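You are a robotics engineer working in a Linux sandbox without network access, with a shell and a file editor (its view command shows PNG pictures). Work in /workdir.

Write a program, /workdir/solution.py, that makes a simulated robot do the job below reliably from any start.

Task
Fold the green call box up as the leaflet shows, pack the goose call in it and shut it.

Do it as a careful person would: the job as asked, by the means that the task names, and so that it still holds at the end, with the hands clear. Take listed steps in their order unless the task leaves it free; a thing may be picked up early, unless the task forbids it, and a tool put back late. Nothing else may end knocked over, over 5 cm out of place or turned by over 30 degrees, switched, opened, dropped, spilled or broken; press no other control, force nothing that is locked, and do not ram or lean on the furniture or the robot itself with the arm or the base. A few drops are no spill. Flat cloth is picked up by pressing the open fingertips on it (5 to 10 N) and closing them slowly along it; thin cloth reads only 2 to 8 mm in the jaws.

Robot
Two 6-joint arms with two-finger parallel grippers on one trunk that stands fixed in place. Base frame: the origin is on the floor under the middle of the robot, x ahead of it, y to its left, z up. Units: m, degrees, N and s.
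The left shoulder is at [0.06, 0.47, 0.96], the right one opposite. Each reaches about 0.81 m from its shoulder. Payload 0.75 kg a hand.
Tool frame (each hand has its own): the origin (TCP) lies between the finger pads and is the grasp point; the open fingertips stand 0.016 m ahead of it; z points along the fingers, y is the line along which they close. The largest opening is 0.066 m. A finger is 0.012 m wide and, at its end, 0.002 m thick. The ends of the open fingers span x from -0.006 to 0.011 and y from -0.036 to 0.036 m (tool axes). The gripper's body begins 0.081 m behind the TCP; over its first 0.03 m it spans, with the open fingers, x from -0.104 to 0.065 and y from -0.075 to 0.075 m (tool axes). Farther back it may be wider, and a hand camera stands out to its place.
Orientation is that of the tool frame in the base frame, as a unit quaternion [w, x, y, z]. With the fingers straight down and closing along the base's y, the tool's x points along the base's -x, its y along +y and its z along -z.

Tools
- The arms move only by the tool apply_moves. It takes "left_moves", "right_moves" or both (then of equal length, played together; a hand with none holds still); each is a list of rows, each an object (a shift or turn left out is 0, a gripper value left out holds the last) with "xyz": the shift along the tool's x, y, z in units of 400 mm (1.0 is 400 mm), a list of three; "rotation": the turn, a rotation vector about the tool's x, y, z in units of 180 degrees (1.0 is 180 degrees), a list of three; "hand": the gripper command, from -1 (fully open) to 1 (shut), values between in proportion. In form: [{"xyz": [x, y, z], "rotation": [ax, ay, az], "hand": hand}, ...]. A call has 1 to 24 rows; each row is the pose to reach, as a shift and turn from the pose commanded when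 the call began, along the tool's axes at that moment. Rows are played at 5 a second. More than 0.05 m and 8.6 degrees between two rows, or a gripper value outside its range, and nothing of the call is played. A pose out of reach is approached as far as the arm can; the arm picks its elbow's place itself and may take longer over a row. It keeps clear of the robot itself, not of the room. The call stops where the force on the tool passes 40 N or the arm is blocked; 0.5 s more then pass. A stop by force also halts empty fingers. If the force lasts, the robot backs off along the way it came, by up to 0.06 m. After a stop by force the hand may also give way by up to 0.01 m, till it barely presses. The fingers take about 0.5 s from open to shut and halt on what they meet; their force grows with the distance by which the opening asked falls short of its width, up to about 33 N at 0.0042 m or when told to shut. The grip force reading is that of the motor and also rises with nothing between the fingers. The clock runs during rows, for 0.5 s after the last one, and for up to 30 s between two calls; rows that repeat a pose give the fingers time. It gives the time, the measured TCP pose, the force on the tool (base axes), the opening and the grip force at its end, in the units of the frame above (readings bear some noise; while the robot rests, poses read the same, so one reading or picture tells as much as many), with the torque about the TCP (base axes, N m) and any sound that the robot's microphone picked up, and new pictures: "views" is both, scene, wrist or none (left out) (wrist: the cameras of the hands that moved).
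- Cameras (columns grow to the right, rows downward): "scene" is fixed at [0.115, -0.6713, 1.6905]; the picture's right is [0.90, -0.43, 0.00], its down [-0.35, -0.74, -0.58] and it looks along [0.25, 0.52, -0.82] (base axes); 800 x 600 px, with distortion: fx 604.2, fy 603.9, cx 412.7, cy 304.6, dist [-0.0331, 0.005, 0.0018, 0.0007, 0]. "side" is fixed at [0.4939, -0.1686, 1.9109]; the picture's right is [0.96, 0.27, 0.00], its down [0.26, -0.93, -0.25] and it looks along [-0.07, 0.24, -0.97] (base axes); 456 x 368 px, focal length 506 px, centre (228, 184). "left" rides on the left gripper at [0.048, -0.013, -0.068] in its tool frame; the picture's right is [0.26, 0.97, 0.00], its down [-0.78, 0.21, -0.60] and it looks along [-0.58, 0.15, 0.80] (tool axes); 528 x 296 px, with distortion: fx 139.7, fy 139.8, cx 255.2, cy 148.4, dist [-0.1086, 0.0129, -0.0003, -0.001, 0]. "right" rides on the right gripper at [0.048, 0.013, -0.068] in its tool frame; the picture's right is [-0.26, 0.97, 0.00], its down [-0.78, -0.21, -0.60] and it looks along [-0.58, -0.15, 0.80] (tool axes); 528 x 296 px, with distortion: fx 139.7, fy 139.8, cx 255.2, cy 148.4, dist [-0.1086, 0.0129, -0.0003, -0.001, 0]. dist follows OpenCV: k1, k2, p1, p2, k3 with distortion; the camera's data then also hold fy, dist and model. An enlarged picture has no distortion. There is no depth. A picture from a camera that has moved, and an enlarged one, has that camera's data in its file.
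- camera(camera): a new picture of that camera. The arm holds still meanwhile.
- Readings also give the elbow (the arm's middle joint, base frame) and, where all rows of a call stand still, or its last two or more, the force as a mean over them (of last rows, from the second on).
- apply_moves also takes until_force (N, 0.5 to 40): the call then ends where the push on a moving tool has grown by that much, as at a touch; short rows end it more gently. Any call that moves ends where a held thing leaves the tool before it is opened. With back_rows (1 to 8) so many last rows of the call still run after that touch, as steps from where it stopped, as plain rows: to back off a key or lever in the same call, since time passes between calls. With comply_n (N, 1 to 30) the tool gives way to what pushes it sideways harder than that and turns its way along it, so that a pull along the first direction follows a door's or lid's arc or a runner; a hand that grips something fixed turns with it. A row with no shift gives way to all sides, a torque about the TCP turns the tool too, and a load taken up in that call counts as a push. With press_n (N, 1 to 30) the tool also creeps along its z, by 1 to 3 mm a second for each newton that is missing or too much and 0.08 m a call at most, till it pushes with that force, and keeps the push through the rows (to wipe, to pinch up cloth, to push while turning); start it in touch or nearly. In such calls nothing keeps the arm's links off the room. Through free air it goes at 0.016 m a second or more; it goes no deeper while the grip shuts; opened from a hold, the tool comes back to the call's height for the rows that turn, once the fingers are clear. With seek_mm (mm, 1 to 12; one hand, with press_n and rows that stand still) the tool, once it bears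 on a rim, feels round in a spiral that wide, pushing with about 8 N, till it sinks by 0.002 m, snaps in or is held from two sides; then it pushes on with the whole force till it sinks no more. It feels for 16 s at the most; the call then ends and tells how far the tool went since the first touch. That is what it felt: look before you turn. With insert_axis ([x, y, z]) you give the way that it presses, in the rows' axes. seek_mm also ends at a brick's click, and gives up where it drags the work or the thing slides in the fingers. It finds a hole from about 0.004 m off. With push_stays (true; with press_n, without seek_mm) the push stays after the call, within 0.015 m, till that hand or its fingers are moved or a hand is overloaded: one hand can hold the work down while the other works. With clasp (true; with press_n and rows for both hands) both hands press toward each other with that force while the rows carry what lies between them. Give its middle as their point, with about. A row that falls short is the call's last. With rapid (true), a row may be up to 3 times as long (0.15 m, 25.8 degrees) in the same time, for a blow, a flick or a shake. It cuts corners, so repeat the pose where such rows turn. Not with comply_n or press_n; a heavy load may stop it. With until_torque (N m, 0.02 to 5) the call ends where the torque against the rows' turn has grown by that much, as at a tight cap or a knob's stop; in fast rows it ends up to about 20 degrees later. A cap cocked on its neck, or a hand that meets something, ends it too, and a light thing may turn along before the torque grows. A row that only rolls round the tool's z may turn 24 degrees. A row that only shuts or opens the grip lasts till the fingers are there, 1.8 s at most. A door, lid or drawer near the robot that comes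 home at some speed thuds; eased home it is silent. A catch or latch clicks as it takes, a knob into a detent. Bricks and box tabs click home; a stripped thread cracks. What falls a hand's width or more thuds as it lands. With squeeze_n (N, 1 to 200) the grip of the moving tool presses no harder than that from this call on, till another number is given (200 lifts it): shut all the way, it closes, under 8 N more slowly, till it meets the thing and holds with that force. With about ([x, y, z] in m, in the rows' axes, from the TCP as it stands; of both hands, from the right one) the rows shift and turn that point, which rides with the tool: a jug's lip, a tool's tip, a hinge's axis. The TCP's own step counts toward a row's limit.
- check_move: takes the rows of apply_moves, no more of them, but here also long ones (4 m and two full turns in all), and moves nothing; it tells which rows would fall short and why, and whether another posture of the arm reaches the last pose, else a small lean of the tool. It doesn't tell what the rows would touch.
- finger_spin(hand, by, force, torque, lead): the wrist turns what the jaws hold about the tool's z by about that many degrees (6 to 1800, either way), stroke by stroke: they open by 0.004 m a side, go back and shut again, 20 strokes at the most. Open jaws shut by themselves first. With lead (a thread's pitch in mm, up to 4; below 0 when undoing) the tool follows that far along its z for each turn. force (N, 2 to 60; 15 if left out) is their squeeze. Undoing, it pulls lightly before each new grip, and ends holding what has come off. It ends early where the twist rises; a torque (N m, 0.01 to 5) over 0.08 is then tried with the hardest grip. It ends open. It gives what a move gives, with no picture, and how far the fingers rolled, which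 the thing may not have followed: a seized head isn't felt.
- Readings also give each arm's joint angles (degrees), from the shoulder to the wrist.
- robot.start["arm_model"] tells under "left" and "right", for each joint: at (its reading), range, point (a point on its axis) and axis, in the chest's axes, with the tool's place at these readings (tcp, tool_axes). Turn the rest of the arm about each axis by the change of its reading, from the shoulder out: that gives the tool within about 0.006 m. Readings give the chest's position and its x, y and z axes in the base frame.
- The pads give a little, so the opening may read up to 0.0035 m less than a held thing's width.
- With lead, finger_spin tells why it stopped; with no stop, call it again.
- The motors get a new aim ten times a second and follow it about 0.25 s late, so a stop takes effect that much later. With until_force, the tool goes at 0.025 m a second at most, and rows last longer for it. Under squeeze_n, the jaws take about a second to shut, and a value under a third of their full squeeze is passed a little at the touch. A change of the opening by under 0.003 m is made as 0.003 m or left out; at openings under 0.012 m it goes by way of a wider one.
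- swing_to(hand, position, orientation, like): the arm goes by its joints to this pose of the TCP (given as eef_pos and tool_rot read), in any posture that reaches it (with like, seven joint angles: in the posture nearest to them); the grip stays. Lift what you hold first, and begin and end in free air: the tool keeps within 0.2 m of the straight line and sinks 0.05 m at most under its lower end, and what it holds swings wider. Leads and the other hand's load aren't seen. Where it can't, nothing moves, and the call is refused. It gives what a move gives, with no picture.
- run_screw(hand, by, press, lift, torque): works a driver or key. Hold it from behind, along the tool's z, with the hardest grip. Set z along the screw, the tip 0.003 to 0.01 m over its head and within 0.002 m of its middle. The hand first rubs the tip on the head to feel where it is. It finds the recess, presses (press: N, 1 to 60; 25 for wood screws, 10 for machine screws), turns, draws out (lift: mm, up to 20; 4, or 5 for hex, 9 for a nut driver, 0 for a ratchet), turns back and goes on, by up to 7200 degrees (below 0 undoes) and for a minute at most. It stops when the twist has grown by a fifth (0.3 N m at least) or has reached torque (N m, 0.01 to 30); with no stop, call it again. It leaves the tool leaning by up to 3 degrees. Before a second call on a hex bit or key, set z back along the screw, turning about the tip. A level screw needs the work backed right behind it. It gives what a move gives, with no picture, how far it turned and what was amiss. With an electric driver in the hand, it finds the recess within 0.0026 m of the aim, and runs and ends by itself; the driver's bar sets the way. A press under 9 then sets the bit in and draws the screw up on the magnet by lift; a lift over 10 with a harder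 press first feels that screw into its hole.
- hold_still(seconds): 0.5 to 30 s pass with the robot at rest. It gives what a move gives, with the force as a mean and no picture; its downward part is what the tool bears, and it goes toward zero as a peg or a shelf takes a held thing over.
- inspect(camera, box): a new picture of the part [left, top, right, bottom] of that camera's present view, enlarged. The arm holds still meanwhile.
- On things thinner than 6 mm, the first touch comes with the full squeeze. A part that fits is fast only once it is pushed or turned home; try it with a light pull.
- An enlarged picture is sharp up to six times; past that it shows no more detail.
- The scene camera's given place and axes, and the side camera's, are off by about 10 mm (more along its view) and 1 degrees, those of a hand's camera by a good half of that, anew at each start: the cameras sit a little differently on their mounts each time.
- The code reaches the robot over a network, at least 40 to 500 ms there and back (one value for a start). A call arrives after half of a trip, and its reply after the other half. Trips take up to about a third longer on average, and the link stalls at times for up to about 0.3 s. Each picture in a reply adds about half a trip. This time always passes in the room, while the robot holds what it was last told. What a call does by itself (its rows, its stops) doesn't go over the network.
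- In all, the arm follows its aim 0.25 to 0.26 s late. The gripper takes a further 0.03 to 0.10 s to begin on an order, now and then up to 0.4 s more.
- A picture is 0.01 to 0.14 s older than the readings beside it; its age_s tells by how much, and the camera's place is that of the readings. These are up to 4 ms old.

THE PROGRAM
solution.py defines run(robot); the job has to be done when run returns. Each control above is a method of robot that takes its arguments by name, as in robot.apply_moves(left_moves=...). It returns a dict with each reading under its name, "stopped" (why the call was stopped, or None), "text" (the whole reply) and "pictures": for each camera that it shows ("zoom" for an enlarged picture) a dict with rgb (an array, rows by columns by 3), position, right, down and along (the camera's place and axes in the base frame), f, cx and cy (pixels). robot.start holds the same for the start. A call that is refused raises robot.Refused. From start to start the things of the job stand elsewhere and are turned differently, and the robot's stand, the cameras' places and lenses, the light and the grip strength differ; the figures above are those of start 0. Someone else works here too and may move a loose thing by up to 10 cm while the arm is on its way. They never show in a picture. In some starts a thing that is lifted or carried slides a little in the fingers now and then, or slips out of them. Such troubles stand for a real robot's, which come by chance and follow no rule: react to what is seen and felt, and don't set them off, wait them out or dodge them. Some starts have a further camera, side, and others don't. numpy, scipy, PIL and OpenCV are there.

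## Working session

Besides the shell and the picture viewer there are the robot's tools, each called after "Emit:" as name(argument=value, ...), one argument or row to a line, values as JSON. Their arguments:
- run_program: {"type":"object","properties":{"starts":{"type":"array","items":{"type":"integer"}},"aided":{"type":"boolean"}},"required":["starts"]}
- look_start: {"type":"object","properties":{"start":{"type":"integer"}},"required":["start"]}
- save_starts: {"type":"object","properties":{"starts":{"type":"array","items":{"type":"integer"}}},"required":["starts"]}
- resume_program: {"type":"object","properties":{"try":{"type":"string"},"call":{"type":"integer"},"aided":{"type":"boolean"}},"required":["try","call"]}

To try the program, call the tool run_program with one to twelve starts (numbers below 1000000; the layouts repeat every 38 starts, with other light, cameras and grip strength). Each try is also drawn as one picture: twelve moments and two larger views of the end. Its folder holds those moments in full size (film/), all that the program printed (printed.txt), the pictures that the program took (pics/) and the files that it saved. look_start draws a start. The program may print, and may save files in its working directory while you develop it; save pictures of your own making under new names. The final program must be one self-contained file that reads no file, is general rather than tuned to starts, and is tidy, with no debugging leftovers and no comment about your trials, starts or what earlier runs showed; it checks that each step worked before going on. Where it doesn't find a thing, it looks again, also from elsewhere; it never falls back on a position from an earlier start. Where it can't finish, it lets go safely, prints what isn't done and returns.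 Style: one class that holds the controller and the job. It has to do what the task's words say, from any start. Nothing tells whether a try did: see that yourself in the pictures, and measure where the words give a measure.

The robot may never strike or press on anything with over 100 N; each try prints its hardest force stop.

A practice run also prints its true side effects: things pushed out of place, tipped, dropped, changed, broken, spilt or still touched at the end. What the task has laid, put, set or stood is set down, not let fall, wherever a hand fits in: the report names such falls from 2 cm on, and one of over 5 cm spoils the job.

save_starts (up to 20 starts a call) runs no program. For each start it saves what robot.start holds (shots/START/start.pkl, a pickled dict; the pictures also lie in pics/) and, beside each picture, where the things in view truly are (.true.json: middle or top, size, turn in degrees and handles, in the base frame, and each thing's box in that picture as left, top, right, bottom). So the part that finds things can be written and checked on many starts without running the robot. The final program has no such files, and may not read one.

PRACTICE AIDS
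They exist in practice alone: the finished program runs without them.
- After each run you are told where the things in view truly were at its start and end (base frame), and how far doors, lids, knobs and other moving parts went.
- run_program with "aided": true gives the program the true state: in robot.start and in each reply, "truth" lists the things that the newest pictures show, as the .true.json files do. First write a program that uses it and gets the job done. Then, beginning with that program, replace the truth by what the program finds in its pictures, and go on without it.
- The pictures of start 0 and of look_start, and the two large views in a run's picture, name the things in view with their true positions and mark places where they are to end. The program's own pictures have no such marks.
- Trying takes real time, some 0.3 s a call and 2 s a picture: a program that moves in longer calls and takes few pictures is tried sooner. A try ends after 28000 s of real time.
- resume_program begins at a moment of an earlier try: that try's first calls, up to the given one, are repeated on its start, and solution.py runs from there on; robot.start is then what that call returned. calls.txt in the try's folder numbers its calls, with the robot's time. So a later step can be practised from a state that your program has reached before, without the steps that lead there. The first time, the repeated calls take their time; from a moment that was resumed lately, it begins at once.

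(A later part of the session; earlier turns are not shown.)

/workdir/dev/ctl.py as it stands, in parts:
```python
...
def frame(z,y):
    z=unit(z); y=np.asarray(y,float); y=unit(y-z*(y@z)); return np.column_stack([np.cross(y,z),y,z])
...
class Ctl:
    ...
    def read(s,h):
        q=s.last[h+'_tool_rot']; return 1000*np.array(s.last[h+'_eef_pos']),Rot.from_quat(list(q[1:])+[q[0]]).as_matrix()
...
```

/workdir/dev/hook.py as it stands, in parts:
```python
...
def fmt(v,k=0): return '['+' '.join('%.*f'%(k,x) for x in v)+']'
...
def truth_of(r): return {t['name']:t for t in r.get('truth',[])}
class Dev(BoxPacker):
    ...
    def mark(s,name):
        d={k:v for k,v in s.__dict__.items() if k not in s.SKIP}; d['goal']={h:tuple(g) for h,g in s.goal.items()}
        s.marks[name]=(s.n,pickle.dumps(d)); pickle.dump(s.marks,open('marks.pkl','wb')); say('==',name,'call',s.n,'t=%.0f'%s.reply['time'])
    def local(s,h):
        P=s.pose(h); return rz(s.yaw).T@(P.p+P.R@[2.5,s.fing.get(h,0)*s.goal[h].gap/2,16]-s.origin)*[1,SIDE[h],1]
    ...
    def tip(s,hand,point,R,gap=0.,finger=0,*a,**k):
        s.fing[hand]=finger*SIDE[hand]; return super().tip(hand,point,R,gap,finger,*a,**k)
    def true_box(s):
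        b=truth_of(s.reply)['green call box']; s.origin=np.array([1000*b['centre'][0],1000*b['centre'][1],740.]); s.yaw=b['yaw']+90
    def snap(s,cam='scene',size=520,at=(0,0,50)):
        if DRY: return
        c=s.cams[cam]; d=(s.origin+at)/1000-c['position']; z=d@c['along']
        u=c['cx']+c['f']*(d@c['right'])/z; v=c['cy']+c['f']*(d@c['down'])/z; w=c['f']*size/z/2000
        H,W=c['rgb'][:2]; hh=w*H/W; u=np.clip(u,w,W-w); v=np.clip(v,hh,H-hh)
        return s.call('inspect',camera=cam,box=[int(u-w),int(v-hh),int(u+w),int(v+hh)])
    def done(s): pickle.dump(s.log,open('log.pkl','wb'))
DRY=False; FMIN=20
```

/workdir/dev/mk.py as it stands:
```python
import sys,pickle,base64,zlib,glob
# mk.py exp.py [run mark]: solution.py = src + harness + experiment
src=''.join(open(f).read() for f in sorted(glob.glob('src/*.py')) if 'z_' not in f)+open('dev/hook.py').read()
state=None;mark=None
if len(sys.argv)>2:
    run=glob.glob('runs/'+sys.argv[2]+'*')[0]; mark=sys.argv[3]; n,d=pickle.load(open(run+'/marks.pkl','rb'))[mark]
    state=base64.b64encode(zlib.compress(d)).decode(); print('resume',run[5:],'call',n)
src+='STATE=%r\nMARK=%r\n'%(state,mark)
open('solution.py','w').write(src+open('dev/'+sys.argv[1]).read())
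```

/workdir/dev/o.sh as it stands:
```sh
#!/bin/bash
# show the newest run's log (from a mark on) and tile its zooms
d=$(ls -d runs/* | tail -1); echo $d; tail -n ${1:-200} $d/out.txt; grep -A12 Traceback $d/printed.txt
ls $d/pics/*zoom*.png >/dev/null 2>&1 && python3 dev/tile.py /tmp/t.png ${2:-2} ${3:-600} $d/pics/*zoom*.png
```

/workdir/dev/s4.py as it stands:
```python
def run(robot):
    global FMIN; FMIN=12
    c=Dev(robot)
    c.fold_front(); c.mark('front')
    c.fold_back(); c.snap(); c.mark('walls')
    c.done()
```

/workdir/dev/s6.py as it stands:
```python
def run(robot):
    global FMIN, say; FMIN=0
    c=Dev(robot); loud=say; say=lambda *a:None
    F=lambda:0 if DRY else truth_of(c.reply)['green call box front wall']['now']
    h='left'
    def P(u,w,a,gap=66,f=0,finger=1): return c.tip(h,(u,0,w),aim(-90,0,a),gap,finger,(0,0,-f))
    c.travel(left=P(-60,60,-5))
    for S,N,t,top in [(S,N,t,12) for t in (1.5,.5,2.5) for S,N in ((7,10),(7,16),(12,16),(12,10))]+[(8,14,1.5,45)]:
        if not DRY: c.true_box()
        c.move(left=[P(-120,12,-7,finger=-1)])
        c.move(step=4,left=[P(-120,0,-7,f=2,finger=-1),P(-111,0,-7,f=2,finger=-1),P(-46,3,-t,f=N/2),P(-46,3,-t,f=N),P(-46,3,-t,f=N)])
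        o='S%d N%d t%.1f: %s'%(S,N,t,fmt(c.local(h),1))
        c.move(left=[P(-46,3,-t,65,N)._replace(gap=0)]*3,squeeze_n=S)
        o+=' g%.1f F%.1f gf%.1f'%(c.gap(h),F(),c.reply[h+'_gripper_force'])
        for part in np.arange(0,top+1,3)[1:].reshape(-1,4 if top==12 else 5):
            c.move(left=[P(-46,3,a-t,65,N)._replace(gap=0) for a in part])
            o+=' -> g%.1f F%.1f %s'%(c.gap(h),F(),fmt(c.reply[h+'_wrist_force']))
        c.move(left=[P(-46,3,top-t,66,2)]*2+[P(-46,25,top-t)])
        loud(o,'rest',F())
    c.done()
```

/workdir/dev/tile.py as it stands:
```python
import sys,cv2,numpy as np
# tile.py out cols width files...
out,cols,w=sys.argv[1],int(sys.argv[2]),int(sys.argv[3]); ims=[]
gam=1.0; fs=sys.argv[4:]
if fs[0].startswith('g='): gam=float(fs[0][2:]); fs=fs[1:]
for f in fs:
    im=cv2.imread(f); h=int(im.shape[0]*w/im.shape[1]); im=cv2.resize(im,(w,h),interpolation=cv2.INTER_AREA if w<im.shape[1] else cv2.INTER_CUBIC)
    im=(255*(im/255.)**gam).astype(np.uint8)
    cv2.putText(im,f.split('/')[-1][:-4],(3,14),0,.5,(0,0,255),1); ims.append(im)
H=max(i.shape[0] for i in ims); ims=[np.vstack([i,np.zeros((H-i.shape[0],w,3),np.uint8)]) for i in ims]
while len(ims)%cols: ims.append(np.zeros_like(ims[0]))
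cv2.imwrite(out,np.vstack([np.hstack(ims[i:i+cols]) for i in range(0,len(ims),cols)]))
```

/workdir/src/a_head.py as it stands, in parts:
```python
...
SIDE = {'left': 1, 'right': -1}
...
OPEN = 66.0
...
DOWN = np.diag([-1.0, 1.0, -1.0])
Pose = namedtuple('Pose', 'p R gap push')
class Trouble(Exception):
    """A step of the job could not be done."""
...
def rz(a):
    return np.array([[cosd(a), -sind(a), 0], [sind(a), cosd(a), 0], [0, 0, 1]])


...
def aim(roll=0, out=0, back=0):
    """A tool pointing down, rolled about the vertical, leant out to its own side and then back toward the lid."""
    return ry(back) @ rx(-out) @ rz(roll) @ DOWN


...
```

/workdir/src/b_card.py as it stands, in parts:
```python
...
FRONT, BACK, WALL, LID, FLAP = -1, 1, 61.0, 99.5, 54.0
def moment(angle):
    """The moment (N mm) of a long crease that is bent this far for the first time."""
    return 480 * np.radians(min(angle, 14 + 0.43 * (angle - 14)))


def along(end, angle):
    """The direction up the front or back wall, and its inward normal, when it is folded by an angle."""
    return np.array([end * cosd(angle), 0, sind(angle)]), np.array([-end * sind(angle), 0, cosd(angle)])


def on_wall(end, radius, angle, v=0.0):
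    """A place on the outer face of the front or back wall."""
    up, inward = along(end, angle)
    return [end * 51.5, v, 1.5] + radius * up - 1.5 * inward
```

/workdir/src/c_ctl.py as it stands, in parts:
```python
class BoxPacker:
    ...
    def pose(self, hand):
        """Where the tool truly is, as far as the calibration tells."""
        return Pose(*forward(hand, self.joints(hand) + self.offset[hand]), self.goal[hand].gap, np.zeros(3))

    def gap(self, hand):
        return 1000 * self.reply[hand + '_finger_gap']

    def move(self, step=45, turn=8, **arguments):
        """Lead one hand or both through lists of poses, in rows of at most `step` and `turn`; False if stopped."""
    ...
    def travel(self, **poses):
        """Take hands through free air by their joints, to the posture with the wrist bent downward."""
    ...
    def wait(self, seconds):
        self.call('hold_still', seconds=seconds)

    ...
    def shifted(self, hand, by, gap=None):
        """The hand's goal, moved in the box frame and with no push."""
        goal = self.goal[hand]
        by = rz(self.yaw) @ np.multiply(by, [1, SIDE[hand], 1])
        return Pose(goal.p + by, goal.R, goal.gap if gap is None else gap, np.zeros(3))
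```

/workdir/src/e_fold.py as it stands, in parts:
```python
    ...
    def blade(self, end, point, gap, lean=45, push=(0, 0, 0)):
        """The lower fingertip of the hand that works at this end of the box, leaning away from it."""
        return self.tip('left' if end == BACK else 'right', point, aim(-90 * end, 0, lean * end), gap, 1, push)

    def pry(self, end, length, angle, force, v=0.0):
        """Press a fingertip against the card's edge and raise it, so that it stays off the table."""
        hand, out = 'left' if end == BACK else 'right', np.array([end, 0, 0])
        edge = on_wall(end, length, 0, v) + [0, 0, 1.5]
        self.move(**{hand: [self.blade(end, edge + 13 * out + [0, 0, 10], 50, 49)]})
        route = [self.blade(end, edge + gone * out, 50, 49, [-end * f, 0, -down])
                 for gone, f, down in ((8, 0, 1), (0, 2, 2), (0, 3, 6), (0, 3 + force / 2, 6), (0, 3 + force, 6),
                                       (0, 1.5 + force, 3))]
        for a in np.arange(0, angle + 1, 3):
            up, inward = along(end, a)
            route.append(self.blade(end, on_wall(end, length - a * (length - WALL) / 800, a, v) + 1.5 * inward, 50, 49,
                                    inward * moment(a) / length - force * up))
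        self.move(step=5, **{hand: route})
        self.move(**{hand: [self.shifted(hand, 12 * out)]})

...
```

Emit:
resume_program(
  try="018_start8",
  call=10,
  aided=true,
)

```text
start 8: the program ran to its end; ended at 140 s after 68 calls; force stops 0; side effects: none; picture: runs/024_start8/film.png
truly, at the start (base frame, m): green call box middle [0.348, 0.035, 0.741], turned -90.0 degrees; goose call middle [0.434, -0.28, 0.756], turned -23.0 degrees; green call box inside top [0.352, 0.035, 0.743], turned -90.0 degrees; green call box left outer wall middle [0.348, 0.164, 0.741], turned to -0.0 degrees (shut 90.0, open 0.0); green call box left front ear middle [0.267, 0.153, 0.741], turned to -0.0 degrees (shut 90.0, open 0.0); green call box left wall top middle [0.348, 0.198, 0.741], turned to -0.0 degrees (shut 90.0, open 0.0); green call box left back ear middle [0.428, 0.152, 0.741], turned to 0.0 degrees (shut 90.0, open 0.0); green call box front wall middle [0.266, 0.035, 0.741], turned to 0.0 degrees (shut 90.0, open 0.0); green call box left inner wall middle [0.348, 0.231, 0.741], turned to -0.0 degrees (shut 90.0, open 0.0); green call box right inner wall middle [0.347, -0.161, 0.741], turned to -0.0 degrees (shut 90.0, open 0.0); green call box right wall top middle [0.347, -0.128, 0.741], turned to -0.0 degrees (shut 90.0, open 0.0); green call box back wall middle [0.43, 0.035, 0.741], turned to -0.0 degrees (shut 90.0, open 0.0); green call box right outer wall middle [0.347, -0.094, 0.741], turned to -0.0 degrees (shut 90.0, open 0.0); green call box right front ear middle [0.267, -0.082, 0.741], turned to -0.0 degrees (shut 90.0, open 0.0); green call box left lid wing middle [0.51, 0.144, 0.741], turned to 0.0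 degrees (shut 90.0, open 0.0); green call box right back ear middle [0.428, -0.083, 0.741], turned to 0.0 degrees (shut 90.0, open 0.0)
truly, at the end (base frame, m): green call box middle [0.328, 0.074, 0.742], turned -2.0 degrees; goose call middle [0.434, -0.28, 0.756], turned -23.0 degrees; green call box inside top [0.328, 0.078, 0.743], turned -2.0 degrees; green call box front wall middle [0.324, -0.008, 0.742], turned to 0.1 degrees (shut 90.0, open 0.0); green call box right front ear middle [0.442, -0.011, 0.742], turned to 0.5 degrees (shut 90.0, open 0.0); green call box left front ear middle [0.207, -0.002, 0.742], turned to 0.7 degrees (shut 90.0, open 0.0); green call box right outer wall middle [0.457, 0.069, 0.742], turned to 0.1 degrees (shut 90.0, open 0.0); green call box right wall top middle [0.49, 0.068, 0.742], turned to -0.0 degrees (shut 90.0, open 0.0); green call box left outer wall middle [0.199, 0.079, 0.741], turned to -0.0 degrees (shut 90.0, open 0.0); green call box right inner wall middle [0.523, 0.066, 0.742], turned to -0.0 degrees (shut 90.0, open 0.0); green call box back wall middle [0.331, 0.156, 0.742], turned to -0.0 degrees (shut 90.0, open 0.0); green call box left wall top middle [0.165, 0.08, 0.741], turned to -0.0 degrees (shut 90.0, open 0.0); green call box left back ear middle [0.213, 0.159, 0.742], turned to 0.2 degrees (shut 90.0, open 0.0); green call box right back ear middle [0.448, 0.15, 0.742], turned to 0.2 degrees (shut 90.0, open 0.0); green call box lid middle [0.334, 0.236, 0.742], turned to -0.0 degrees (shut 90.0, open 0.0); green call box left lid wing middle [0.225, 0.24, 0.742], turned to 0.1 degrees (shut 90.0, open 0.0)
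truly, parts that move: green call box left outer wall turns from 90 (shut) to 0 (open) degrees: -0 at the start, -0.1 to 0.3 on the way, -0 at the end; green call box left front ear turns from 90 (shut) to 0 (open) degrees: -0 at the start, -0 to 0.8 on the way, 0.7 at the end; green call box left wall top turns from 90 (shut) to 0 (open) degrees: -0 at the start, -0 to -0 on the way, -0 at the end; green call box left back ear turns from 90 (shut) to 0 (open) degrees: 0 at the start, 0 to 0.2 on the way, 0.2 at the end; green call box front wall turns from 90 (shut) to 0 (open) degrees: 0 at the start, -0.1 to 0.3 on the way, 0.1 at the end; green call box left inner wall turns from 90 (shut) to 0 (open) degrees: -0 at the start, -0 to -0 on the way, -0 at the end; green call box right inner wall turns from 90 (shut) to 0 (open) degrees: -0 at the start, -0 to -0 on the way, -0 at the end; green call box right wall top turns from 90 (shut) to 0 (open) degrees: -0 at the start, -0 to -0 on the way, -0 at the end
```

```bash
cd /workdir && dev/o.sh 100 3 500 | cut -c1-200
```

```text
runs/024_start8
S7 N10 t1.5: [18.2 -41.0 77.8] g56.7 F0.0 gf0.1 -> g41.6 F0.0 [-1 5 3] rest 0.0
S7 N16 t1.5: [17.4 -41.5 78.3] g47.7 F0.0 gf0.1 -> g32.5 F0.0 [-2 4 4] rest 0.0
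S12 N16 t1.5: [-47.5 -15.1 32.6] g51.0 F0.0 gf0.0 -> g33.0 F0.0 [-9 22 3] rest 0.0
S12 N10 t1.5: [-41.9 -12.1 4.7] g51.4 F-0.1 gf0.0 -> g23.7 F0.0 [12 -11 -4] rest 0.3
S7 N10 t0.5: [-46.1 -4.4 3.1] g52.1 F-0.0 gf0.1 -> g22.7 F0.0 [3 -8 -5] rest 0.1
S7 N16 t0.5: [-56.0 14.7 2.7] g49.6 F0.0 gf0.7 -> g25.4 F0.0 [8 -9 6] rest 0.0
S12 N16 t0.5: [-57.3 15.3 2.8] g54.0 F0.0 gf0.6 -> g28.3 F0.0 [6 -9 6] rest 0.2
S12 N10 t0.5: [-57.9 14.6 2.9] g47.0 F0.0 gf0.1 -> g13.7 F-0.0 [2 -4 -4] rest 0.0
S7 N10 t2.5: [-57.6 15.0 2.8] g51.9 F0.1 gf0.0 -> g22.9 F0.0 [8 -14 -5] rest 0.0
S7 N16 t2.5: [-58.7 14.3 2.8] g54.2 F0.0 gf6.7 -> g37.8 F0.0 [6 -8 4] rest 0.2
S12 N16 t2.5: [-58.3 13.8 2.9] g55.9 F0.0 gf8.3 -> g47.0 F0.0 [6 -8 8] rest 0.3
S12 N10 t2.5: [-57.9 13.9 2.9] g43.7 F0.0 gf0.6 -> g14.7 F0.0 [7 -12 -6] rest -0.1
S8 N14 t1.5: [-57.4 13.6 2.8] g56.1 F0.0 gf6.7 -> g11.8 F0.0 [3 -6 -1] -> g0.0 F0.0 [8 -12 -8] -> g0.0 F0.0 [1 -2 3] rest 0.1
```

```bash
cd /workdir && python3 - <<'E'
s=open('dev/s6.py').read()
s=s.replace("    c.travel(left=P(-60,60,-5))","    c.travel(left=P(-60,60,-5),right=Pose(np.array([350,-350,900.]),DOWN,66.,np.zeros(3)))")
s=s.replace("_replace(gap=0)]*3","_replace(gap=0)]*5")
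open('dev/s6.py','w').write(s)
E
python3 dev/mk.py s6.py 018 turned && python3 dev/dry.py 8 | tail -5
```

```text
resume 018_start8 call 10
  #66 {'left jump': -20, 'left limit j1': -1}
  #67 {'left limit j1': -2}
  #71 {'left jump': -20, 'left limit j1': -1}
  #72 {'left limit j1': -2}
time 114 calls 68
```

Emit:
resume_program(
  try="018_start8",
  call=10,
  aided=true,
)

```text
start 8: the program ran to its end; ended at 148 s after 68 calls; force stops 0; side effects: none; picture: runs/025_start8/film.png
truly, at the start (base frame, m): green call box middle [0.348, 0.035, 0.741], turned -90.0 degrees; goose call middle [0.434, -0.28, 0.756], turned -23.0 degrees; green call box inside top [0.352, 0.035, 0.743], turned -90.0 degrees; green call box left outer wall middle [0.348, 0.164, 0.741], turned to -0.0 degrees (shut 90.0, open 0.0); green call box left front ear middle [0.267, 0.153, 0.741], turned to -0.0 degrees (shut 90.0, open 0.0); green call box left wall top middle [0.348, 0.198, 0.741], turned to -0.0 degrees (shut 90.0, open 0.0); green call box left back ear middle [0.428, 0.152, 0.741], turned to 0.0 degrees (shut 90.0, open 0.0); green call box front wall middle [0.266, 0.035, 0.741], turned to 0.0 degrees (shut 90.0, open 0.0); green call box left inner wall middle [0.348, 0.231, 0.741], turned to -0.0 degrees (shut 90.0, open 0.0); green call box right inner wall middle [0.347, -0.161, 0.741], turned to -0.0 degrees (shut 90.0, open 0.0); green call box right wall top middle [0.347, -0.128, 0.741], turned to -0.0 degrees (shut 90.0, open 0.0); green call box back wall middle [0.43, 0.035, 0.741], turned to -0.0 degrees (shut 90.0, open 0.0); green call box right outer wall middle [0.347, -0.094, 0.741], turned to -0.0 degrees (shut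 90.0, open 0.0); green call box right front ear middle [0.267, -0.082, 0.741], turned to -0.0 degrees (shut 90.0, open 0.0); green call box left lid wing middle [0.51, 0.144, 0.741], turned to 0.0 degrees (shut 90.0, open 0.0); green call box right back ear middle [0.428, -0.083, 0.741], turned to 0.0 degrees (shut 90.0, open 0.0)
truly, at the end (base frame, m): green call box middle [0.335, 0.113, 0.742], turned -1.0 degrees; goose call middle [0.434, -0.28, 0.756], turned -23.0 degrees; green call box inside top [0.335, 0.117, 0.743], turned -1.0 degrees; green call box front wall middle [0.333, 0.032, 0.742], turned to 0.6 degrees (shut 90.0, open 0.0); green call box right front ear middle [0.45, 0.03, 0.742], turned to 0.7 degrees (shut 90.0, open 0.0); green call box left front ear middle [0.215, 0.036, 0.742], turned to 0.7 degrees (shut 90.0, open 0.0); green call box back wall middle [0.337, 0.196, 0.742], turned to -0.0 degrees (shut 90.0, open 0.0); green call box right outer wall middle [0.464, 0.11, 0.742], turned to 0.2 degrees (shut 90.0, open 0.0); green call box left outer wall middle [0.206, 0.117, 0.742], turned to 0.1 degrees (shut 90.0, open 0.0); green call box right wall top middle [0.497, 0.109, 0.742], turned to -0.0 degrees (shut 90.0, open 0.0); green call box left wall top middle [0.172, 0.118, 0.742], turned to -0.1 degrees (shut 90.0, open 0.0); green call box right back ear middle [0.454, 0.191, 0.742], turned to 0.5 degrees (shut 90.0, open 0.0); green call box left back ear middle [0.219, 0.197, 0.742], turned to 0.2 degrees (shut 90.0, open 0.0); green call box right inner wall middle [0.53, 0.108, 0.742], turned to -0.0 degrees (shut 90.0, open 0.0); green call box lid middle [0.339, 0.276, 0.741], turned to -0.0 degrees (shut 90.0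, open 0.0); green call box right lid wing middle [0.448, 0.273, 0.742], turned to 0.2 degrees (shut 90.0, open 0.0)
truly, parts that move: green call box left outer wall turns from 90 (shut) to 0 (open) degrees: -0 at the start, -0.1 to 0.2 on the way, 0.1 at the end; green call box left front ear turns from 90 (shut) to 0 (open) degrees: -0 at the start, -0 to 0.7 on the way, 0.7 at the end; green call box left wall top turns from 90 (shut) to 0 (open) degrees: -0 at the start, -0.1 to -0 on the way, -0.1 at the end; green call box left back ear turns from 90 (shut) to 0 (open) degrees: 0 at the start, 0 to 0.3 on the way, 0.2 at the end; green call box front wall turns from 90 (shut) to 0 (open) degrees: 0 at the start, 0 to 13.4 on the way, 0.6 at the end; green call box left inner wall turns from 90 (shut) to 0 (open) degrees: -0 at the start, -0 to -0 on the way, -0 at the end; green call box right inner wall turns from 90 (shut) to 0 (open) degrees: -0 at the start, -0 to -0 on the way, -0 at the end; green call box right wall top turns from 90 (shut) to 0 (open) degrees: -0 at the start, -0 to -0 on the way, -0 at the end
```

```bash
cd /workdir && dev/o.sh 100 3 500 | cut -c1-200
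```

```text
runs/025_start8
S7 N10 t1.5: [-51.1 1.8 9.0] g38.0 F0.1 gf0.4 -> g0.0 F0.0 [1 -1 0] rest 0.0
S7 N16 t1.5: [-46.6 0.4 2.7] g56.7 F0.2 gf4.0 -> g46.0 F0.1 [3 -5 12] rest 0.2
S12 N16 t1.5: [-47.3 0.2 2.6] g56.1 F0.2 gf9.0 -> g46.8 F0.1 [2 -1 12] rest 0.2
S12 N10 t1.5: [-47.1 0.2 2.6] g46.8 F0.8 gf2.2 -> g25.2 F0.0 [7 -11 2] rest 0.1
S7 N10 t0.5: [-47.3 0.4 2.8] g47.9 F0.1 gf0.8 -> g24.1 F0.0 [8 -10 3] rest 0.1
S7 N16 t0.5: [-46.9 -0.2 2.8] g57.1 F0.1 gf8.3 -> g40.5 F0.1 [3 -2 10] rest 0.1
S12 N16 t0.5: [-46.2 0.3 2.6] g57.1 F0.3 gf9.9 -> g42.0 F0.3 [4 -2 11] rest 0.3
S12 N10 t0.5: [-47.0 0.6 2.7] g46.6 F0.0 gf1.8 -> g21.0 F0.0 [8 -11 2] rest 0.1
S7 N10 t2.5: [-47.0 0.0 2.7] g51.4 F0.4 gf3.3 -> g49.1 F12.1 [10 -12 3] rest 0.2
S7 N16 t2.5: [-47.5 -0.8 2.3] g56.5 F0.2 gf4.9 -> g55.6 F12.5 [7 -9 10] rest 0.1
S12 N16 t2.5: [-47.3 0.3 2.7] g56.5 F0.1 gf9.3 -> g55.9 F13.4 [6 -8 12] rest 0.0
S12 N10 t2.5: [-47.6 0.5 2.7] g48.1 F0.4 gf2.3 -> g36.7 F0.0 [7 -12 2] rest 0.2
S8 N14 t1.5: [-47.1 -0.2 2.6] g56.3 F0.1 gf7.7 -> g41.6 F0.2 [2 -1 4] -> g13.9 F0.2 [8 -7 -2] -> g0.0 F0.2 [1 -2 5] rest 0.6
```

```bash
cd /workdir && cat > dev/s6.py <<'E'
def run(robot):
    global FMIN, say; FMIN=0
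    c=Dev(robot); loud=say; say=lambda *a:None
    F=lambda:0 if DRY else truth_of(c.reply)['green call box front wall']['now']
    h='left'
    def P(u,w,a,gap=66,f=0,finger=1): return c.tip(h,(u,0,w),aim(-90,0,a),gap,finger,(0,0,-f))
    c.travel(left=P(-60,60,-5),right=Pose(np.array([350,-350,900.]),DOWN,66.,np.zeros(3)))
    for S,N,t,top in [(S,N,t,12) for t in (2,2.5,3,3.5,4,5) for S,N in ((8,18),(12,22))]+[(10,20,3,45)]:
        if not DRY: c.true_box()
        c.move(left=[P(-118,12,-7,finger=-1)])
        c.move(step=4,left=[P(-118,0,-7,f=2,finger=-1),P(-112,0,-7,f=2,finger=-1),P(-112,0,-t,f=N/2,finger=-1),P(-112,0,-t,f=N,finger=-1),P(-112,0,-t,f=N,finger=-1)])
        a=c.local(h); c.fing[h]=1
        o='S%d N%d t%.1f: %s %s'%(S,N,t,fmt(a,1),fmt(c.local(h),1))
        c.move(left=[P(-112,0,-t,64,N,-1)._replace(gap=0)]*5,squeeze_n=S)
        o+=' g%.1f F%.1f gf%.1f %s'%(c.gap(h),F(),c.reply[h+'_gripper_force'],fmt(c.reply[h+'_wrist_force']))
        for part in np.arange(0,top+1,3)[1:].reshape(-1,4 if top==12 else 5):
            c.move(left=[P(-48,3,a-t,64,N)._replace(gap=0) for a in part])
            o+=' -> g%.1f F%.1f %s'%(c.gap(h),F(),fmt(c.reply[h+'_wrist_force']))
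        c.move(left=[P(-48,3,top-t,66,2)]*2+[P(-48,25,top-t)])
        loud(o,'rest',F())
    c.done()
E
python3 dev/mk.py s6.py 018 turned && python3 dev/dry.py 8 | tail -3
```

```text
resume 018_start8 call 10
  #72 {'left limit j1': -1}
  #73 {'left limit j1': 4}
time 113 calls 68
```

Emit:
resume_program(
  try="018_start8",
  call=10,
  aided=true,
)

```text
start 8: the program ran to its end; ended at 146 s after 68 calls; force stops 1, the hardest at 40 N; side effects: none; picture: runs/026_start8/film.png
truly, at the start (base frame, m): green call box middle [0.348, 0.035, 0.741], turned -90.0 degrees; goose call middle [0.434, -0.28, 0.756], turned -23.0 degrees; green call box inside top [0.352, 0.035, 0.743], turned -90.0 degrees; green call box left outer wall middle [0.348, 0.164, 0.741], turned to -0.0 degrees (shut 90.0, open 0.0); green call box left front ear middle [0.267, 0.153, 0.741], turned to -0.0 degrees (shut 90.0, open 0.0); green call box left wall top middle [0.348, 0.198, 0.741], turned to -0.0 degrees (shut 90.0, open 0.0); green call box left back ear middle [0.428, 0.152, 0.741], turned to 0.0 degrees (shut 90.0, open 0.0); green call box front wall middle [0.266, 0.035, 0.741], turned to 0.0 degrees (shut 90.0, open 0.0); green call box left inner wall middle [0.348, 0.231, 0.741], turned to -0.0 degrees (shut 90.0, open 0.0); green call box right inner wall middle [0.347, -0.161, 0.741], turned to -0.0 degrees (shut 90.0, open 0.0); green call box right wall top middle [0.347, -0.128, 0.741], turned to -0.0 degrees (shut 90.0, open 0.0); green call box back wall middle [0.43, 0.035, 0.741], turned to -0.0 degrees (shut 90.0, open 0.0); green call box right outer wall middle [0.347, -0.094, 0.741], turned to -0.0 degrees (shut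 90.0, open 0.0); green call box right front ear middle [0.267, -0.082, 0.741], turned to -0.0 degrees (shut 90.0, open 0.0); green call box left lid wing middle [0.51, 0.144, 0.741], turned to 0.0 degrees (shut 90.0, open 0.0); green call box right back ear middle [0.428, -0.083, 0.741], turned to 0.0 degrees (shut 90.0, open 0.0)
truly, at the end (base frame, m): green call box middle [0.332, 0.116, 0.742], turned -8.0 degrees; goose call middle [0.434, -0.28, 0.756], turned -23.0 degrees; green call box inside top [0.332, 0.12, 0.743], turned -8.0 degrees; green call box front wall middle [0.321, 0.035, 0.742], turned to 0.2 degrees (shut 90.0, open 0.0); green call box right front ear middle [0.438, 0.021, 0.742], turned to 0.6 degrees (shut 90.0, open 0.0); green call box left front ear middle [0.205, 0.051, 0.742], turned to 0.7 degrees (shut 90.0, open 0.0); green call box right outer wall middle [0.46, 0.099, 0.742], turned to 0.3 degrees (shut 90.0, open 0.0); green call box back wall middle [0.343, 0.197, 0.742], turned to -0.1 degrees (shut 90.0, open 0.0); green call box left outer wall middle [0.204, 0.133, 0.742], turned to 0.0 degrees (shut 90.0, open 0.0); green call box right wall top middle [0.493, 0.095, 0.742], turned to -0.0 degrees (shut 90.0, open 0.0); green call box left wall top middle [0.17, 0.137, 0.742], turned to -0.1 degrees (shut 90.0, open 0.0); green call box right back ear middle [0.459, 0.18, 0.742], turned to 0.4 degrees (shut 90.0, open 0.0); green call box left back ear middle [0.226, 0.211, 0.742], turned to 0.3 degrees (shut 90.0, open 0.0); green call box right inner wall middle [0.526, 0.09, 0.742], turned to -0.0 degrees (shut 90.0, open 0.0); green call box lid middle [0.353, 0.277, 0.742], turned to -0.0 degrees (shut 90.0,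 open 0.0); green call box right lid wing middle [0.462, 0.263, 0.742], turned to 0.3 degrees (shut 90.0, open 0.0)
truly, parts that move: green call box left outer wall turns from 90 (shut) to 0 (open) degrees: -0 at the start, -0 to 0.6 on the way, 0 at the end; green call box left front ear turns from 90 (shut) to 0 (open) degrees: -0 at the start, -0 to 0.7 on the way, 0.7 at the end; green call box left wall top turns from 90 (shut) to 0 (open) degrees: -0 at the start, -0.1 to -0 on the way, -0.1 at the end; green call box left back ear turns from 90 (shut) to 0 (open) degrees: 0 at the start, 0 to 0.3 on the way, 0.3 at the end; green call box front wall turns from 90 (shut) to 0 (open) degrees: 0 at the start, 0 to 14.5 on the way, 0.2 at the end; green call box left inner wall turns from 90 (shut) to 0 (open) degrees: -0 at the start, -0 to -0 on the way, -0 at the end; green call box right inner wall turns from 90 (shut) to 0 (open) degrees: -0 at the start, -0.1 to -0 on the way, -0 at the end; green call box right wall top turns from 90 (shut) to 0 (open) degrees: -0 at the start, -0.1 to -0 on the way, -0 at the end
```

```bash
cd /workdir && dev/o.sh 100 3 500 | cut -c1-200
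```

```text
runs/026_start8
S8 N18 t2.0: [-114.7 2.0 0.7] [-48.7 1.5 2.7] g58.8 F0.2 gf5.8 [-11 18 29] -> g42.0 F1.0 [-0 2 19] rest 1.0
S12 N22 t2.0: [-114.1 1.6 0.8] [-48.2 1.3 2.9] g55.9 F1.0 gf9.2 [1 -2 30] -> g54.8 F14.5 [9 -14 10] rest 0.0
S8 N18 t2.5: [-111.9 0.8 0.1] [-45.9 0.6 2.8] g57.5 F0.1 gf4.3 [3 -4 20] -> g55.9 F12.2 [10 -16 5] rest 0.1
S12 N22 t2.5: [-112.6 0.2 0.0] [-46.7 -0.3 2.8] g57.8 F0.1 gf9.3 [-7 10 24] -> g54.0 F11.9 [8 -13 9] rest 0.0
S8 N18 t3.0: [-113.2 1.4 -0.0] [-47.2 1.1 3.2] g53.3 F0.2 gf6.6 [-3 4 18] -> g37.0 F0.1 [5 -7 7] rest 0.3
S12 N22 t3.0: [-112.1 1.2 0.1] [-46.2 0.9 3.3] g55.6 F0.2 gf9.8 [-9 13 22] -> g51.4 F11.3 [8 -15 10] rest 0.0
S8 N18 t3.5: [-112.9 1.3 -0.1] [-47.0 1.0 3.6] g47.9 F0.0 gf3.8 [6 -14 18] -> g32.8 F0.0 [6 -12 7] rest 0.3
S12 N22 t3.5: [-113.8 -0.6 0.1] [-47.9 -1.0 3.9] g51.7 F0.0 gf5.4 [-1 -1 20] -> g47.3 F10.9 [8 -14 10] rest 0.1
S8 N18 t4.0: [-112.6 0.8 0.0] [-46.8 0.4 4.5] g47.5 F0.0 gf4.9 [-7 11 18] -> g27.5 F0.0 [4 -8 5] rest 0.2
S12 N22 t4.0: [-112.4 1.1 0.1] [-46.5 1.0 4.6] g48.1 F0.0 gf4.5 [0 -0 17] -> g26.2 F0.0 [4 -6 11] rest 0.1
S8 N18 t5.0: [-112.8 -0.2 -0.1] [-47.1 -0.3 5.5] g42.0 F0.1 gf3.2 [0 -2 12] -> g17.8 F0.0 [2 -5 6] rest 0.0
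S12 N22 t5.0: [-112.4 -0.7 -0.0] [-46.6 -0.6 5.3] g47.3 F0.0 gf2.9 [2 -5 15] -> g18.3 F0.0 [2 -3 9] rest 0.0
S10 N20 t3.0: [-113.1 1.1 0.0] [-47.2 0.7 3.1] g56.1 F0.1 gf4.9 [-1 3 19] -> g49.3 F13.3 [9 -13 6] -> g28.8 F0.1 [6 -7 0] -> g0.0 F0.0 [1 -2 4] rest 0.2
```

```bash
cd /workdir && for r in 020 021 022; do echo == $r; cut -c1-230 runs/${r}_start8/out.txt | head -26; done
```

```text
== 020
#11 L[5 -21 69] e[-0 1 -1] R[-124 23 69] e[1 1 -1] F[7 11 -7] | box=(337,53,742,93)
#12 L[5 -21 14] e[-0 1 -1] |
#13 L[7 -20 5] e[2 2 -1] F[6 3 26] | box=(337,53,741,93)
#14 R[-125 22 12] e[-0 0 0] | box=(338,53,741,93)
#15 R[-112 23 1] e[0 1 0] F[-12 1 -5] |
#16 R[-86 4 36] e[16 -19 1] |
#17 R[-116 22 35] e[-1 -0 0] F[7 11 -10] |
#18 R[-111 25 2] e[-10 3 -1] F[-23 -16 16] | box=(338,53,741,94)
== under call 18 t=39
#19 R[-108 25 18] e[-12 4 -7] F[-10 -2 -11] | F=14 box=(339,54,741,94)
#20 R[-60 13 49] e[14 -9 10] | F=6 Lbe=1 Lo=1 Rbe=1 box=(344,58,741,96)
#21 R[-38 7 51] e[15 -15 5] |
#22 R[-17 0 36] e[13 -21 -5] |
#23 R[-12 1 15] e[7 -20 -16] |
#24 L[67 -24 97] e[2 -2 1] F[-8 -8 -6] R[-13 0 15] e[6 -21 -16] g0.0 | box=(344,58,742,96)
== front call 24 t=48
#25 L[280 -1 71] e[-0 -1 1] |
#26 L[280 3 12] e[1 3 0] |
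#27 L[260 5 1] e[-5 5 -0] | Lo=0 box=(345,48,742,95)
#28 L[222 4 115] e[-4 4 0] | box=(345,47,742,95)
#29 L[239 1 114] e[1 1 -1] |
#30 L[276 2 2] e[0 1 -1] |
== flap call 30 t=62
#31 L[251 1 2] e[-1 1 -1] | box=(345,38,741,95)
#32 L[175 0 88] e[-1 0 1] | box=(345,38,742,95)
#33 L[52 2 145] e[-2 2 1] |
== 021
Fr11 da3.0 dn2 lean45: [-111.8 21.7 1.8] F[-9 -4 -7] 0.0 -> [-110.6 22.0 12.5] 9.5
Fr11 da1.5 dn2 lean45: [-111.7 22.4 1.3] F[-8 -2 -7] 0.0 -> [-110.6 21.7 12.1] 9.1
Fr8 da3.0 dn2 lean45: [-112.0 22.2 1.2] F[-8 2 -6] 0.0 -> [-110.9 21.6 12.0] 9.0
Fr8 da1.5 dn2 lean45: [-112.1 23.9 1.8] F[-5 -4 -7] 0.0 -> [-97.0 7.0 16.5] 0.1
Fr14 da3.0 dn2 lean45: [-110.6 21.9 2.1] F[-15 3 -5] 0.0 -> [-98.8 7.8 16.2] 0.0
Fr14 da1.5 dn2 lean45: [-110.7 22.4 2.7] F[-13 -0 -3] 0.1 -> [-90.3 -3.0 16.7] 0.0
Fr18 da3.0 dn2 lean45: [-110.6 22.0 2.4] F[-15 -2 -7] 0.0 -> [-109.8 22.2 12.0] 9.0
Fr18 da1.5 dn2 lean45: [-110.5 21.4 2.8] F[-19 3 -5] 0.3 -> [-109.4 21.1 12.4] 9.7
Fr11 da3.0 dn5 lean45: [-111.8 24.7 0.9] F[-7 -5 -5] 0.0 -> [-110.9 24.5 12.7] 9.9
Fr14 da3.0 dn5 lean45: [-111.8 22.0 1.8] F[-12 -1 -4] 0.0 -> [-110.8 22.2 11.1] 8.6
Fr11 da3.0 dn2 lean30: [-111.7 21.6 1.3] F[-15 5 -4] 1.0 -> [-88.8 4.0 20.2] 0.4
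Fr14 da3.0 dn2 lean30: [-111.4 20.4 2.7] F[-14 2 -5] 0.4 -> [-110.4 20.6 12.3] 9.8
Fr14 da1.5 dn5 lean30: [-111.3 21.0 2.2] F[-14 2 -1] 0.1 -> [-110.7 21.1 9.9] 7.4
Fr11 da3.0 dn2 lean52: [-111.6 24.2 2.1] F[-7 -4 -4] 0.0 -> [-110.8 23.6 12.4] 9.3
Fr14 da3.0 dn2 lean52: [-111.5 21.6 2.9] F[-16 4 -4] 0.0 -> [-110.8 21.6 11.9] 8.6
Fr11 da0.0 dn2 lean45: [-111.4 23.1 1.0] F[-9 -1 -6] 0.0 -> [-111.3 22.3 1.5] 0.0 -> [-111.5 22.4 2.9] 0.5 -> [-111.5 22.6 3.4] 1.3 -> [-111.1 22.7 4.3] 1.9 -> [-110.9 22.8 6.3] 3.5 -> [-110.8 22.5 7.8] 5.2 -> [-110.4 22.6 9.7] 6.
Fr14 da0.0 dn2 lean45: [-111.3 22.0 3.1] F[-18 5 -3] 0.4 -> [-111.1 21.9 3.3] 0.5 -> [-111.0 22.1 3.8] 1.0 -> [-110.9 22.2 4.2] 1.3 -> [-110.9 22.2 4.8] 1.9 -> [-110.8 22.1 6.4] 3.5 -> [-110.8 22.2 7.3] 4.0 -> [-110.7 22.2 7.6] 4.
== 022
Fr8 da4.0 dn6 lean45: [-111.8 21.8 1.4] F[-13 3 0] 0.0 -> [-106.7 19.2 14.7] -0.0
Fr8 da4.0 dn6 lean45: [-111.8 20.9 0.8] F[-9 -1 -4] 0.0 -> [-97.7 5.6 14.9] 0.7
Fr11 da4.0 dn6 lean45: [-111.7 22.6 0.9] F[-14 1 -1] 0.5 -> [-91.0 1.9 16.6] 0.7
Fr11 da4.0 dn6 lean45: [-111.4 21.7 1.4] F[-15 5 -1] 0.9 -> [-90.9 0.9 17.1] 0.3
Fr14 da4.0 dn6 lean45: [-111.3 21.2 1.2] F[-18 4 1] 0.2 -> [-110.2 22.8 11.7] 9.1
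Fr14 da4.0 dn6 lean45: [-111.1 22.6 1.8] F[-18 1 0] 0.0 -> [-110.2 22.5 13.1] 10.2
Fr8 da4.0 dn10 lean45: [-111.6 20.0 0.6] F[-13 3 2] 0.0 -> [-108.4 17.7 12.6] -0.0
Fr8 da4.0 dn10 lean45: [-111.6 20.1 0.9] F[-14 6 3] 0.0 -> [-110.2 21.7 12.4] 9.5
Fr11 da4.0 dn10 lean45: [-111.2 21.2 1.1] F[-18 6 4] 0.0 -> [-110.5 23.3 11.0] 8.3
Fr11 da4.0 dn10 lean45: [-111.3 20.8 0.9] F[-16 3 2] 0.0 -> [-92.9 1.3 17.3] 0.0
Fr14 da4.0 dn10 lean45: [-111.1 21.0 0.9] F[-22 5 6] 0.2 -> [-110.5 20.7 9.5] 6.8
Fr14 da4.0 dn10 lean45: [-111.1 19.8 0.9] F[-18 2 2] 0.0 -> [-110.2 21.5 10.7] 8.0
Fr8 da4.0 dn6 lean25: [-111.4 22.1 0.3] F[-13 2 -3] 0.2 -> [-93.1 10.4 19.1] 0.2
Fr8 da4.0 dn6 lean25: [-111.5 21.3 -0.3] F[-11 1 -3] 0.1 -> [-93.3 9.2 18.8] 0.2
Fr11 da4.0 dn6 lean25: [-111.2 21.9 0.7] F[-18 6 -3] 0.4 -> [-87.5 3.9 20.8] 0.0
Fr11 da4.0 dn6 lean25: [-111.3 21.5 -0.1] F[-14 4 -3] 0.1 -> [-89.1 5.5 19.7] 0.0
Fr14 da4.0 dn6 lean25: [-110.9 23.4 0.2] F[-12 -6 -4] 0.0 -> [-82.2 -0.4 21.2] 0.0
Fr14 da4.0 dn6 lean25: [-110.9 21.9 0.5] F[-20 4 -3] 0.2 -> [-87.3 5.1 20.4] 0.0
Fr8 da4.0 dn10 lean25: [-111.2 22.3 -0.1] F[-11 -0 2] 0.0 -> [-93.6 9.6 19.6] 0.2
Fr8 da4.0 dn10 lean25: [-111.4 21.7 -0.3] F[-7 -5 1] 0.1 -> [-92.6 8.4 19.4] 0.4
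Fr11 da4.0 dn10 lean25: [-111.1 21.9 -0.1] F[-13 -2 0] 0.2 -> [-90.1 7.9 19.9] 0.0
Fr11 da4.0 dn10 lean25: [-111.2 21.1 1.0] F[-20 6 2] 0.7 -> [-89.6 7.0 19.6] 0.0
Fr14 da4.0 dn10 lean25: [-110.9 21.2 0.1] F[-15 -1 -0] 0.0 -> [-104.8 19.0 13.5] 0.0
Fr14 da4.0 dn10 lean25: [-110.7 21.3 0.1] F[-23 7 2] 0.1 -> [-87.4 4.0 20.9] 0.0
```

```bash
cd /workdir && python3 - <<'E'
s=open('src/e_fold.py').read()
a=s.index("    def pry(self")
s=s[:a]+'''    def miss(self, hand):
        """How far the hand stands from its goal, in the box frame."""
        return rz(self.yaw).T @ (self.pose(hand).p - self.goal[hand].p) * [1, SIDE[hand], 1]

    def get_under(self, end, length, force, v=0.0):
        """Bring the lower fingertip under the card's edge at one end of the flat blank.

        The fingertip is too blunt to slide under, so it first raises the edge by friction until a crease takes a set.
        """
        hand, out = 'left' if end == BACK else 'right', np.array([end, 0, 0])
        for attempt in range(10):
            edge, firm = on_wall(end, length, 0, v) + [0, 0, 1.5], force * (1, 1.2, 0.85)[attempt % 3]
            self.move(**{hand: [self.blade(end, edge + 13 * out + [0, 0, 10], 50)]})
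            route = [self.blade(end, edge + gone * out, 50, 47, [-end * f, 0, -down])
                     for gone, f, down in ((8, 0, 1), (0, 2, 2), (0, firm / 2, 4), (0, firm, 4), (0, firm, 2))]
            for a in np.r_[0, 0, 1, 2, 4, 6:34:3] * (WALL / length)**0.5, :
                up, inward = along(end, a)
            for a in np.r_[np.array([0, 0, 1, 2, 4]) * WALL / length, 6:34:3]:
                up, inward = along(end, a)
                place = on_wall(end, length - a * (length - WALL) / 800, a, v) + 1.5 * inward
                route.append(self.blade(end, place, 50, 47, inward * moment(a) / length - firm * up))
            self.move(step=6, **{hand: route})
            self.move(**{hand: [self.shifted(hand, 12 * out), self.blade(end, edge + 12 * out + [0, 0, 12], 50)]})
            self.move(step=5, **{hand: [self.blade(end, edge + gone * out + [0, 0, 0.7], 50) for gone in (9, -9, -9)]})
            if end * self.miss(hand)[0] < 4:
                return
            self.move(**{hand: [self.blade(end, edge + 6 * out + [0, 0, 3], 50)]})
        raise Trouble('no fingertip gets under the blank')

    def bend(self, end, angle, radius, gap=0, lean=50, v=22, share=1.0):
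        return self.blade(end, on_wall(end, radius, angle, -end * v), gap, lean,
                          along(end, angle)[1] * share * moment(angle) / radius)

    def holder(self, end, height, force=0):
        """Both fingertips of the hand that works at this end, spread over the middle of the base."""
        return self.tip('left' if end == BACK else 'right', (5 * end, -22 * end, height), aim(0, 0, 35 * end), 60,
                        push=(0, 0, -force))

    def loosen_flap(self):
        self.travel(left=self.blade(BACK, (280, 0, 70), 50), right=self.holder(FRONT, 70))
        self.move(right=[self.holder(FRONT, 15)])
        self.move(step=4, right=[self.holder(FRONT, 6, 12)])
        self.get_under(BACK, WALL + LID + FLAP, 6)
        self.move(left=[self.blade(BACK, (282, 0, 5), 50), self.blade(BACK, (282, 0, 90), 50)],
                  right=[self.holder(FRONT, 12), self.holder(FRONT, 90)])

    def fold_front(self):
        self.travel(right=self.blade(FRONT, (-135, 22, 70), 50))
        self.travel(left=self.holder(BACK, 70))
        self.move(left=[self.holder(BACK, 15)])
        self.move(step=4, left=[self.holder(BACK, 6, 14)])
        self.get_under(FRONT, WALL - 0.5, 15, 22)
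        self.mark('under')
        route = [self.blade(FRONT, on_wall(FRONT, WALL, a, 22) + [9, 0, -7.5], 45, 45,
                            along(FRONT, a)[1] * moment(a) / WALL) for a in (15, 23, 31)]
        self.move(right=route)
        for angles in ((40, 50, 60), (70, 80, 90), (100, 110, 120), (128, 134, 140)):
            self.move(right=[self.bend(FRONT, a, 44, 25, min(40 + a / 10, 52)) for a in angles])
        self.move(right=[self.bend(FRONT, 140, 44, 0, 52)], left=[self.holder(BACK, 12), self.shifted('left', (60, 0, 90))])

    def fold_back(self):
        def lid(a):
            up, inward = along(BACK, 1.66 * a)
            return self.blade(BACK, on_wall(BACK, WALL, a) + 92 * up, OPEN, 45, inward * moment(a) / 150)

        self.travel(left=self.blade(BACK, (285, 0, 70), OPEN))
        self.move(step=15, left=[self.blade(BACK, (u, 0, w), OPEN) for u, w in ((285, 12), (280, 2.5))])
        self.move(step=8, left=[self.blade(BACK, (254, 0, 2.5), OPEN)])
        self.move(left=[self.blade(BACK, (238, 0, 60), OPEN), lid(25)], step=15)
        self.move(left=[lid(a) for a in range(32, 65, 8)], step=15)
        self.move(left=[lid(a) for a in (52, 40, 30)] + [self.blade(BACK, (235, 0, 150), OPEN),
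                        self.blade(BACK, (240, -22, 100), 0, 50), self.blade(BACK, (235, -22, 25), 0, 50)], step=25)
        self.mark('lid')
        self.move(left=[self.blade(BACK, (110, -22, 25), 0, 50)], step=15)
        for angles in ((50, 60, 70), (80, 90, 100), (110, 120), (128, 135, 142)):
            self.move(left=[self.bend(BACK, a, 53) for a in angles])
        self.snap()
        self.mark('both')
        self.wait(15); self.wait(15)
        angles = range(135, 60, -10)
        self.move(left=[self.bend(BACK, a, 53, share=max(0, a - 90) / 60) for a in angles],
                  right=[self.bend(FRONT, a, 44, 0, 52, share=max(0, a - 90) / 60) for a in angles])
        self.move(left=[self.shifted('left', (60, 0, 20))], right=[self.shifted('right', (-40, 0, 40))])
'''
s=s.replace("""            for a in np.r_[0, 0, 1, 2, 4, 6:34:3] * (WALL / length)**0.5, :
                up, inward = along(end, a)
""","")
open('src/e_fold.py','w').write(s)
s=open('dev/s4.py').read().replace("    c.fold_front();","    c.loosen_flap(); c.mark('loose'); c.fold_front();")
open('dev/s4.py','w').write(s)
E
python3 dev/mk.py s4.py 018 turned && python3 dev/dry.py 8
```

```text
resume 018_start8 call 10
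== loose call 19 t=20
== under call 27 t=38
  #30 {'hands': 16}
  #31 {'hands': 19}
  #32 {'hands': 15}
== front call 33 t=46
== lid call 39 t=62
== both call 44 t=70
== walls call 48 t=103
time 103 calls 38
```

Emit:
resume_program(
  try="018_start8",
  call=10,
  aided=true,
)

```text
start 8: the program crashed; ended at 162 s after 63 calls; force stops 0; side effects: call box is still touched; picture: runs/027_start8/film.png
truly, at the start (base frame, m): green call box middle [0.348, 0.035, 0.741], turned -90.0 degrees; goose call middle [0.434, -0.28, 0.756], turned -23.0 degrees; green call box inside top [0.352, 0.035, 0.743], turned -90.0 degrees; green call box left outer wall middle [0.348, 0.164, 0.741], turned to -0.0 degrees (shut 90.0, open 0.0); green call box left front ear middle [0.267, 0.153, 0.741], turned to -0.0 degrees (shut 90.0, open 0.0); green call box left wall top middle [0.348, 0.198, 0.741], turned to -0.0 degrees (shut 90.0, open 0.0); green call box left back ear middle [0.428, 0.152, 0.741], turned to 0.0 degrees (shut 90.0, open 0.0); green call box front wall middle [0.266, 0.035, 0.741], turned to 0.0 degrees (shut 90.0, open 0.0); green call box left inner wall middle [0.348, 0.231, 0.741], turned to -0.0 degrees (shut 90.0, open 0.0); green call box right inner wall middle [0.347, -0.161, 0.741], turned to -0.0 degrees (shut 90.0, open 0.0); green call box right wall top middle [0.347, -0.128, 0.741], turned to -0.0 degrees (shut 90.0, open 0.0); green call box back wall middle [0.43, 0.035, 0.741], turned to -0.0 degrees (shut 90.0, open 0.0); green call box right outer wall middle [0.347, -0.094, 0.741], turned to -0.0 degrees (shut 90.0, open 0.0); green call box right front ear middle [0.267, -0.082, 0.741], turned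 to -0.0 degrees (shut 90.0, open 0.0); green call box left lid wing middle [0.51, 0.144, 0.741], turned to 0.0 degrees (shut 90.0, open 0.0); green call box right back ear middle [0.428, -0.083, 0.741], turned to 0.0 degrees (shut 90.0, open 0.0)
truly, at the end (base frame, m): green call box middle [0.34, 0.054, 0.741], turned 4.0 degrees; goose call middle [0.434, -0.28, 0.756], turned -23.0 degrees; green call box inside top [0.339, 0.058, 0.743], turned 4.0 degrees; green call box front wall middle [0.345, -0.027, 0.741], turned to 0.0 degrees (shut 90.0, open 0.0); green call box back wall middle [0.334, 0.136, 0.741], turned to 0.0 degrees (shut 90.0, open 0.0); green call box right front ear middle [0.462, -0.018, 0.742], turned to 0.0 degrees (shut 90.0, open 0.0); green call box right outer wall middle [0.468, 0.063, 0.742], turned to 0.0 degrees (shut 90.0, open 0.0); green call box right back ear middle [0.451, 0.143, 0.742], turned to 0.2 degrees (shut 90.0, open 0.0); green call box left front ear middle [0.228, -0.034, 0.742], turned to 0.2 degrees (shut 90.0, open 0.0); green call box lid middle [0.328, 0.216, 0.747], turned to 6.1 degrees (shut 90.0, open 0.0); green call box right wall top middle [0.502, 0.065, 0.742], turned to -0.0 degrees (shut 90.0, open 0.0); green call box left outer wall middle [0.211, 0.045, 0.742], turned to 0.1 degrees (shut 90.0, open 0.0); green call box left back ear middle [0.217, 0.126, 0.742], turned to 0.2 degrees (shut 90.0, open 0.0); green call box right lid wing middle [0.437, 0.223, 0.747], turned to 0.2 degrees (shut 90.0, open 0.0); green call box right inner wall middle [0.535, 0.068, 0.742], turned to -0.0 degrees (shut 90.0, open 0.0); green call box left wall top middle [0.177, 0.043, 0.742], turned to -0.0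 degrees (shut 90.0, open 0.0)
truly, parts that move: green call box left outer wall turns from 90 (shut) to 0 (open) degrees: -0 at the start, -0 to 0.1 on the way, 0.1 at the end; green call box left front ear turns from 90 (shut) to 0 (open) degrees: -0 at the start, -0 to 0.2 on the way, 0.2 at the end; green call box left wall top turns from 90 (shut) to 0 (open) degrees: -0 at the start, -0 to -0 on the way, -0 at the end; green call box left back ear turns from 90 (shut) to 0 (open) degrees: 0 at the start, 0 to 0.2 on the way, 0.2 at the end; green call box front wall turns from 90 (shut) to 0 (open) degrees: 0 at the start, 0 to 0.1 on the way, 0 at the end; green call box left inner wall turns from 90 (shut) to 0 (open) degrees: -0 at the start, -0 to -0 on the way, -0 at the end; green call box right inner wall turns from 90 (shut) to 0 (open) degrees: -0 at the start, -0 to -0 on the way, -0 at the end; green call box right wall top turns from 90 (shut) to 0 (open) degrees: -0 at the start, -0 to -0 on the way, -0 at the end
Traceback (most recent call last):
  File "solution.py", line 499, in run
    c.loosen_flap(); c.mark('loose'); c.fold_front(); c.mark('front')
                                      ~~~~~~~~~~~~^^
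  File "solution.py", line 412, in fold_front
    self.get_under(FRONT, WALL - 0.5, 15, 22)
    ~~~~~~~~~~~~~~^^^^^^^^^^^^^^^^^^^^^^^^^^^
  File "solution.py", line 388, in get_under
    raise Trouble('no fingertip gets under the blank')
<run_path>.Trouble: no fingertip gets under the blank
```

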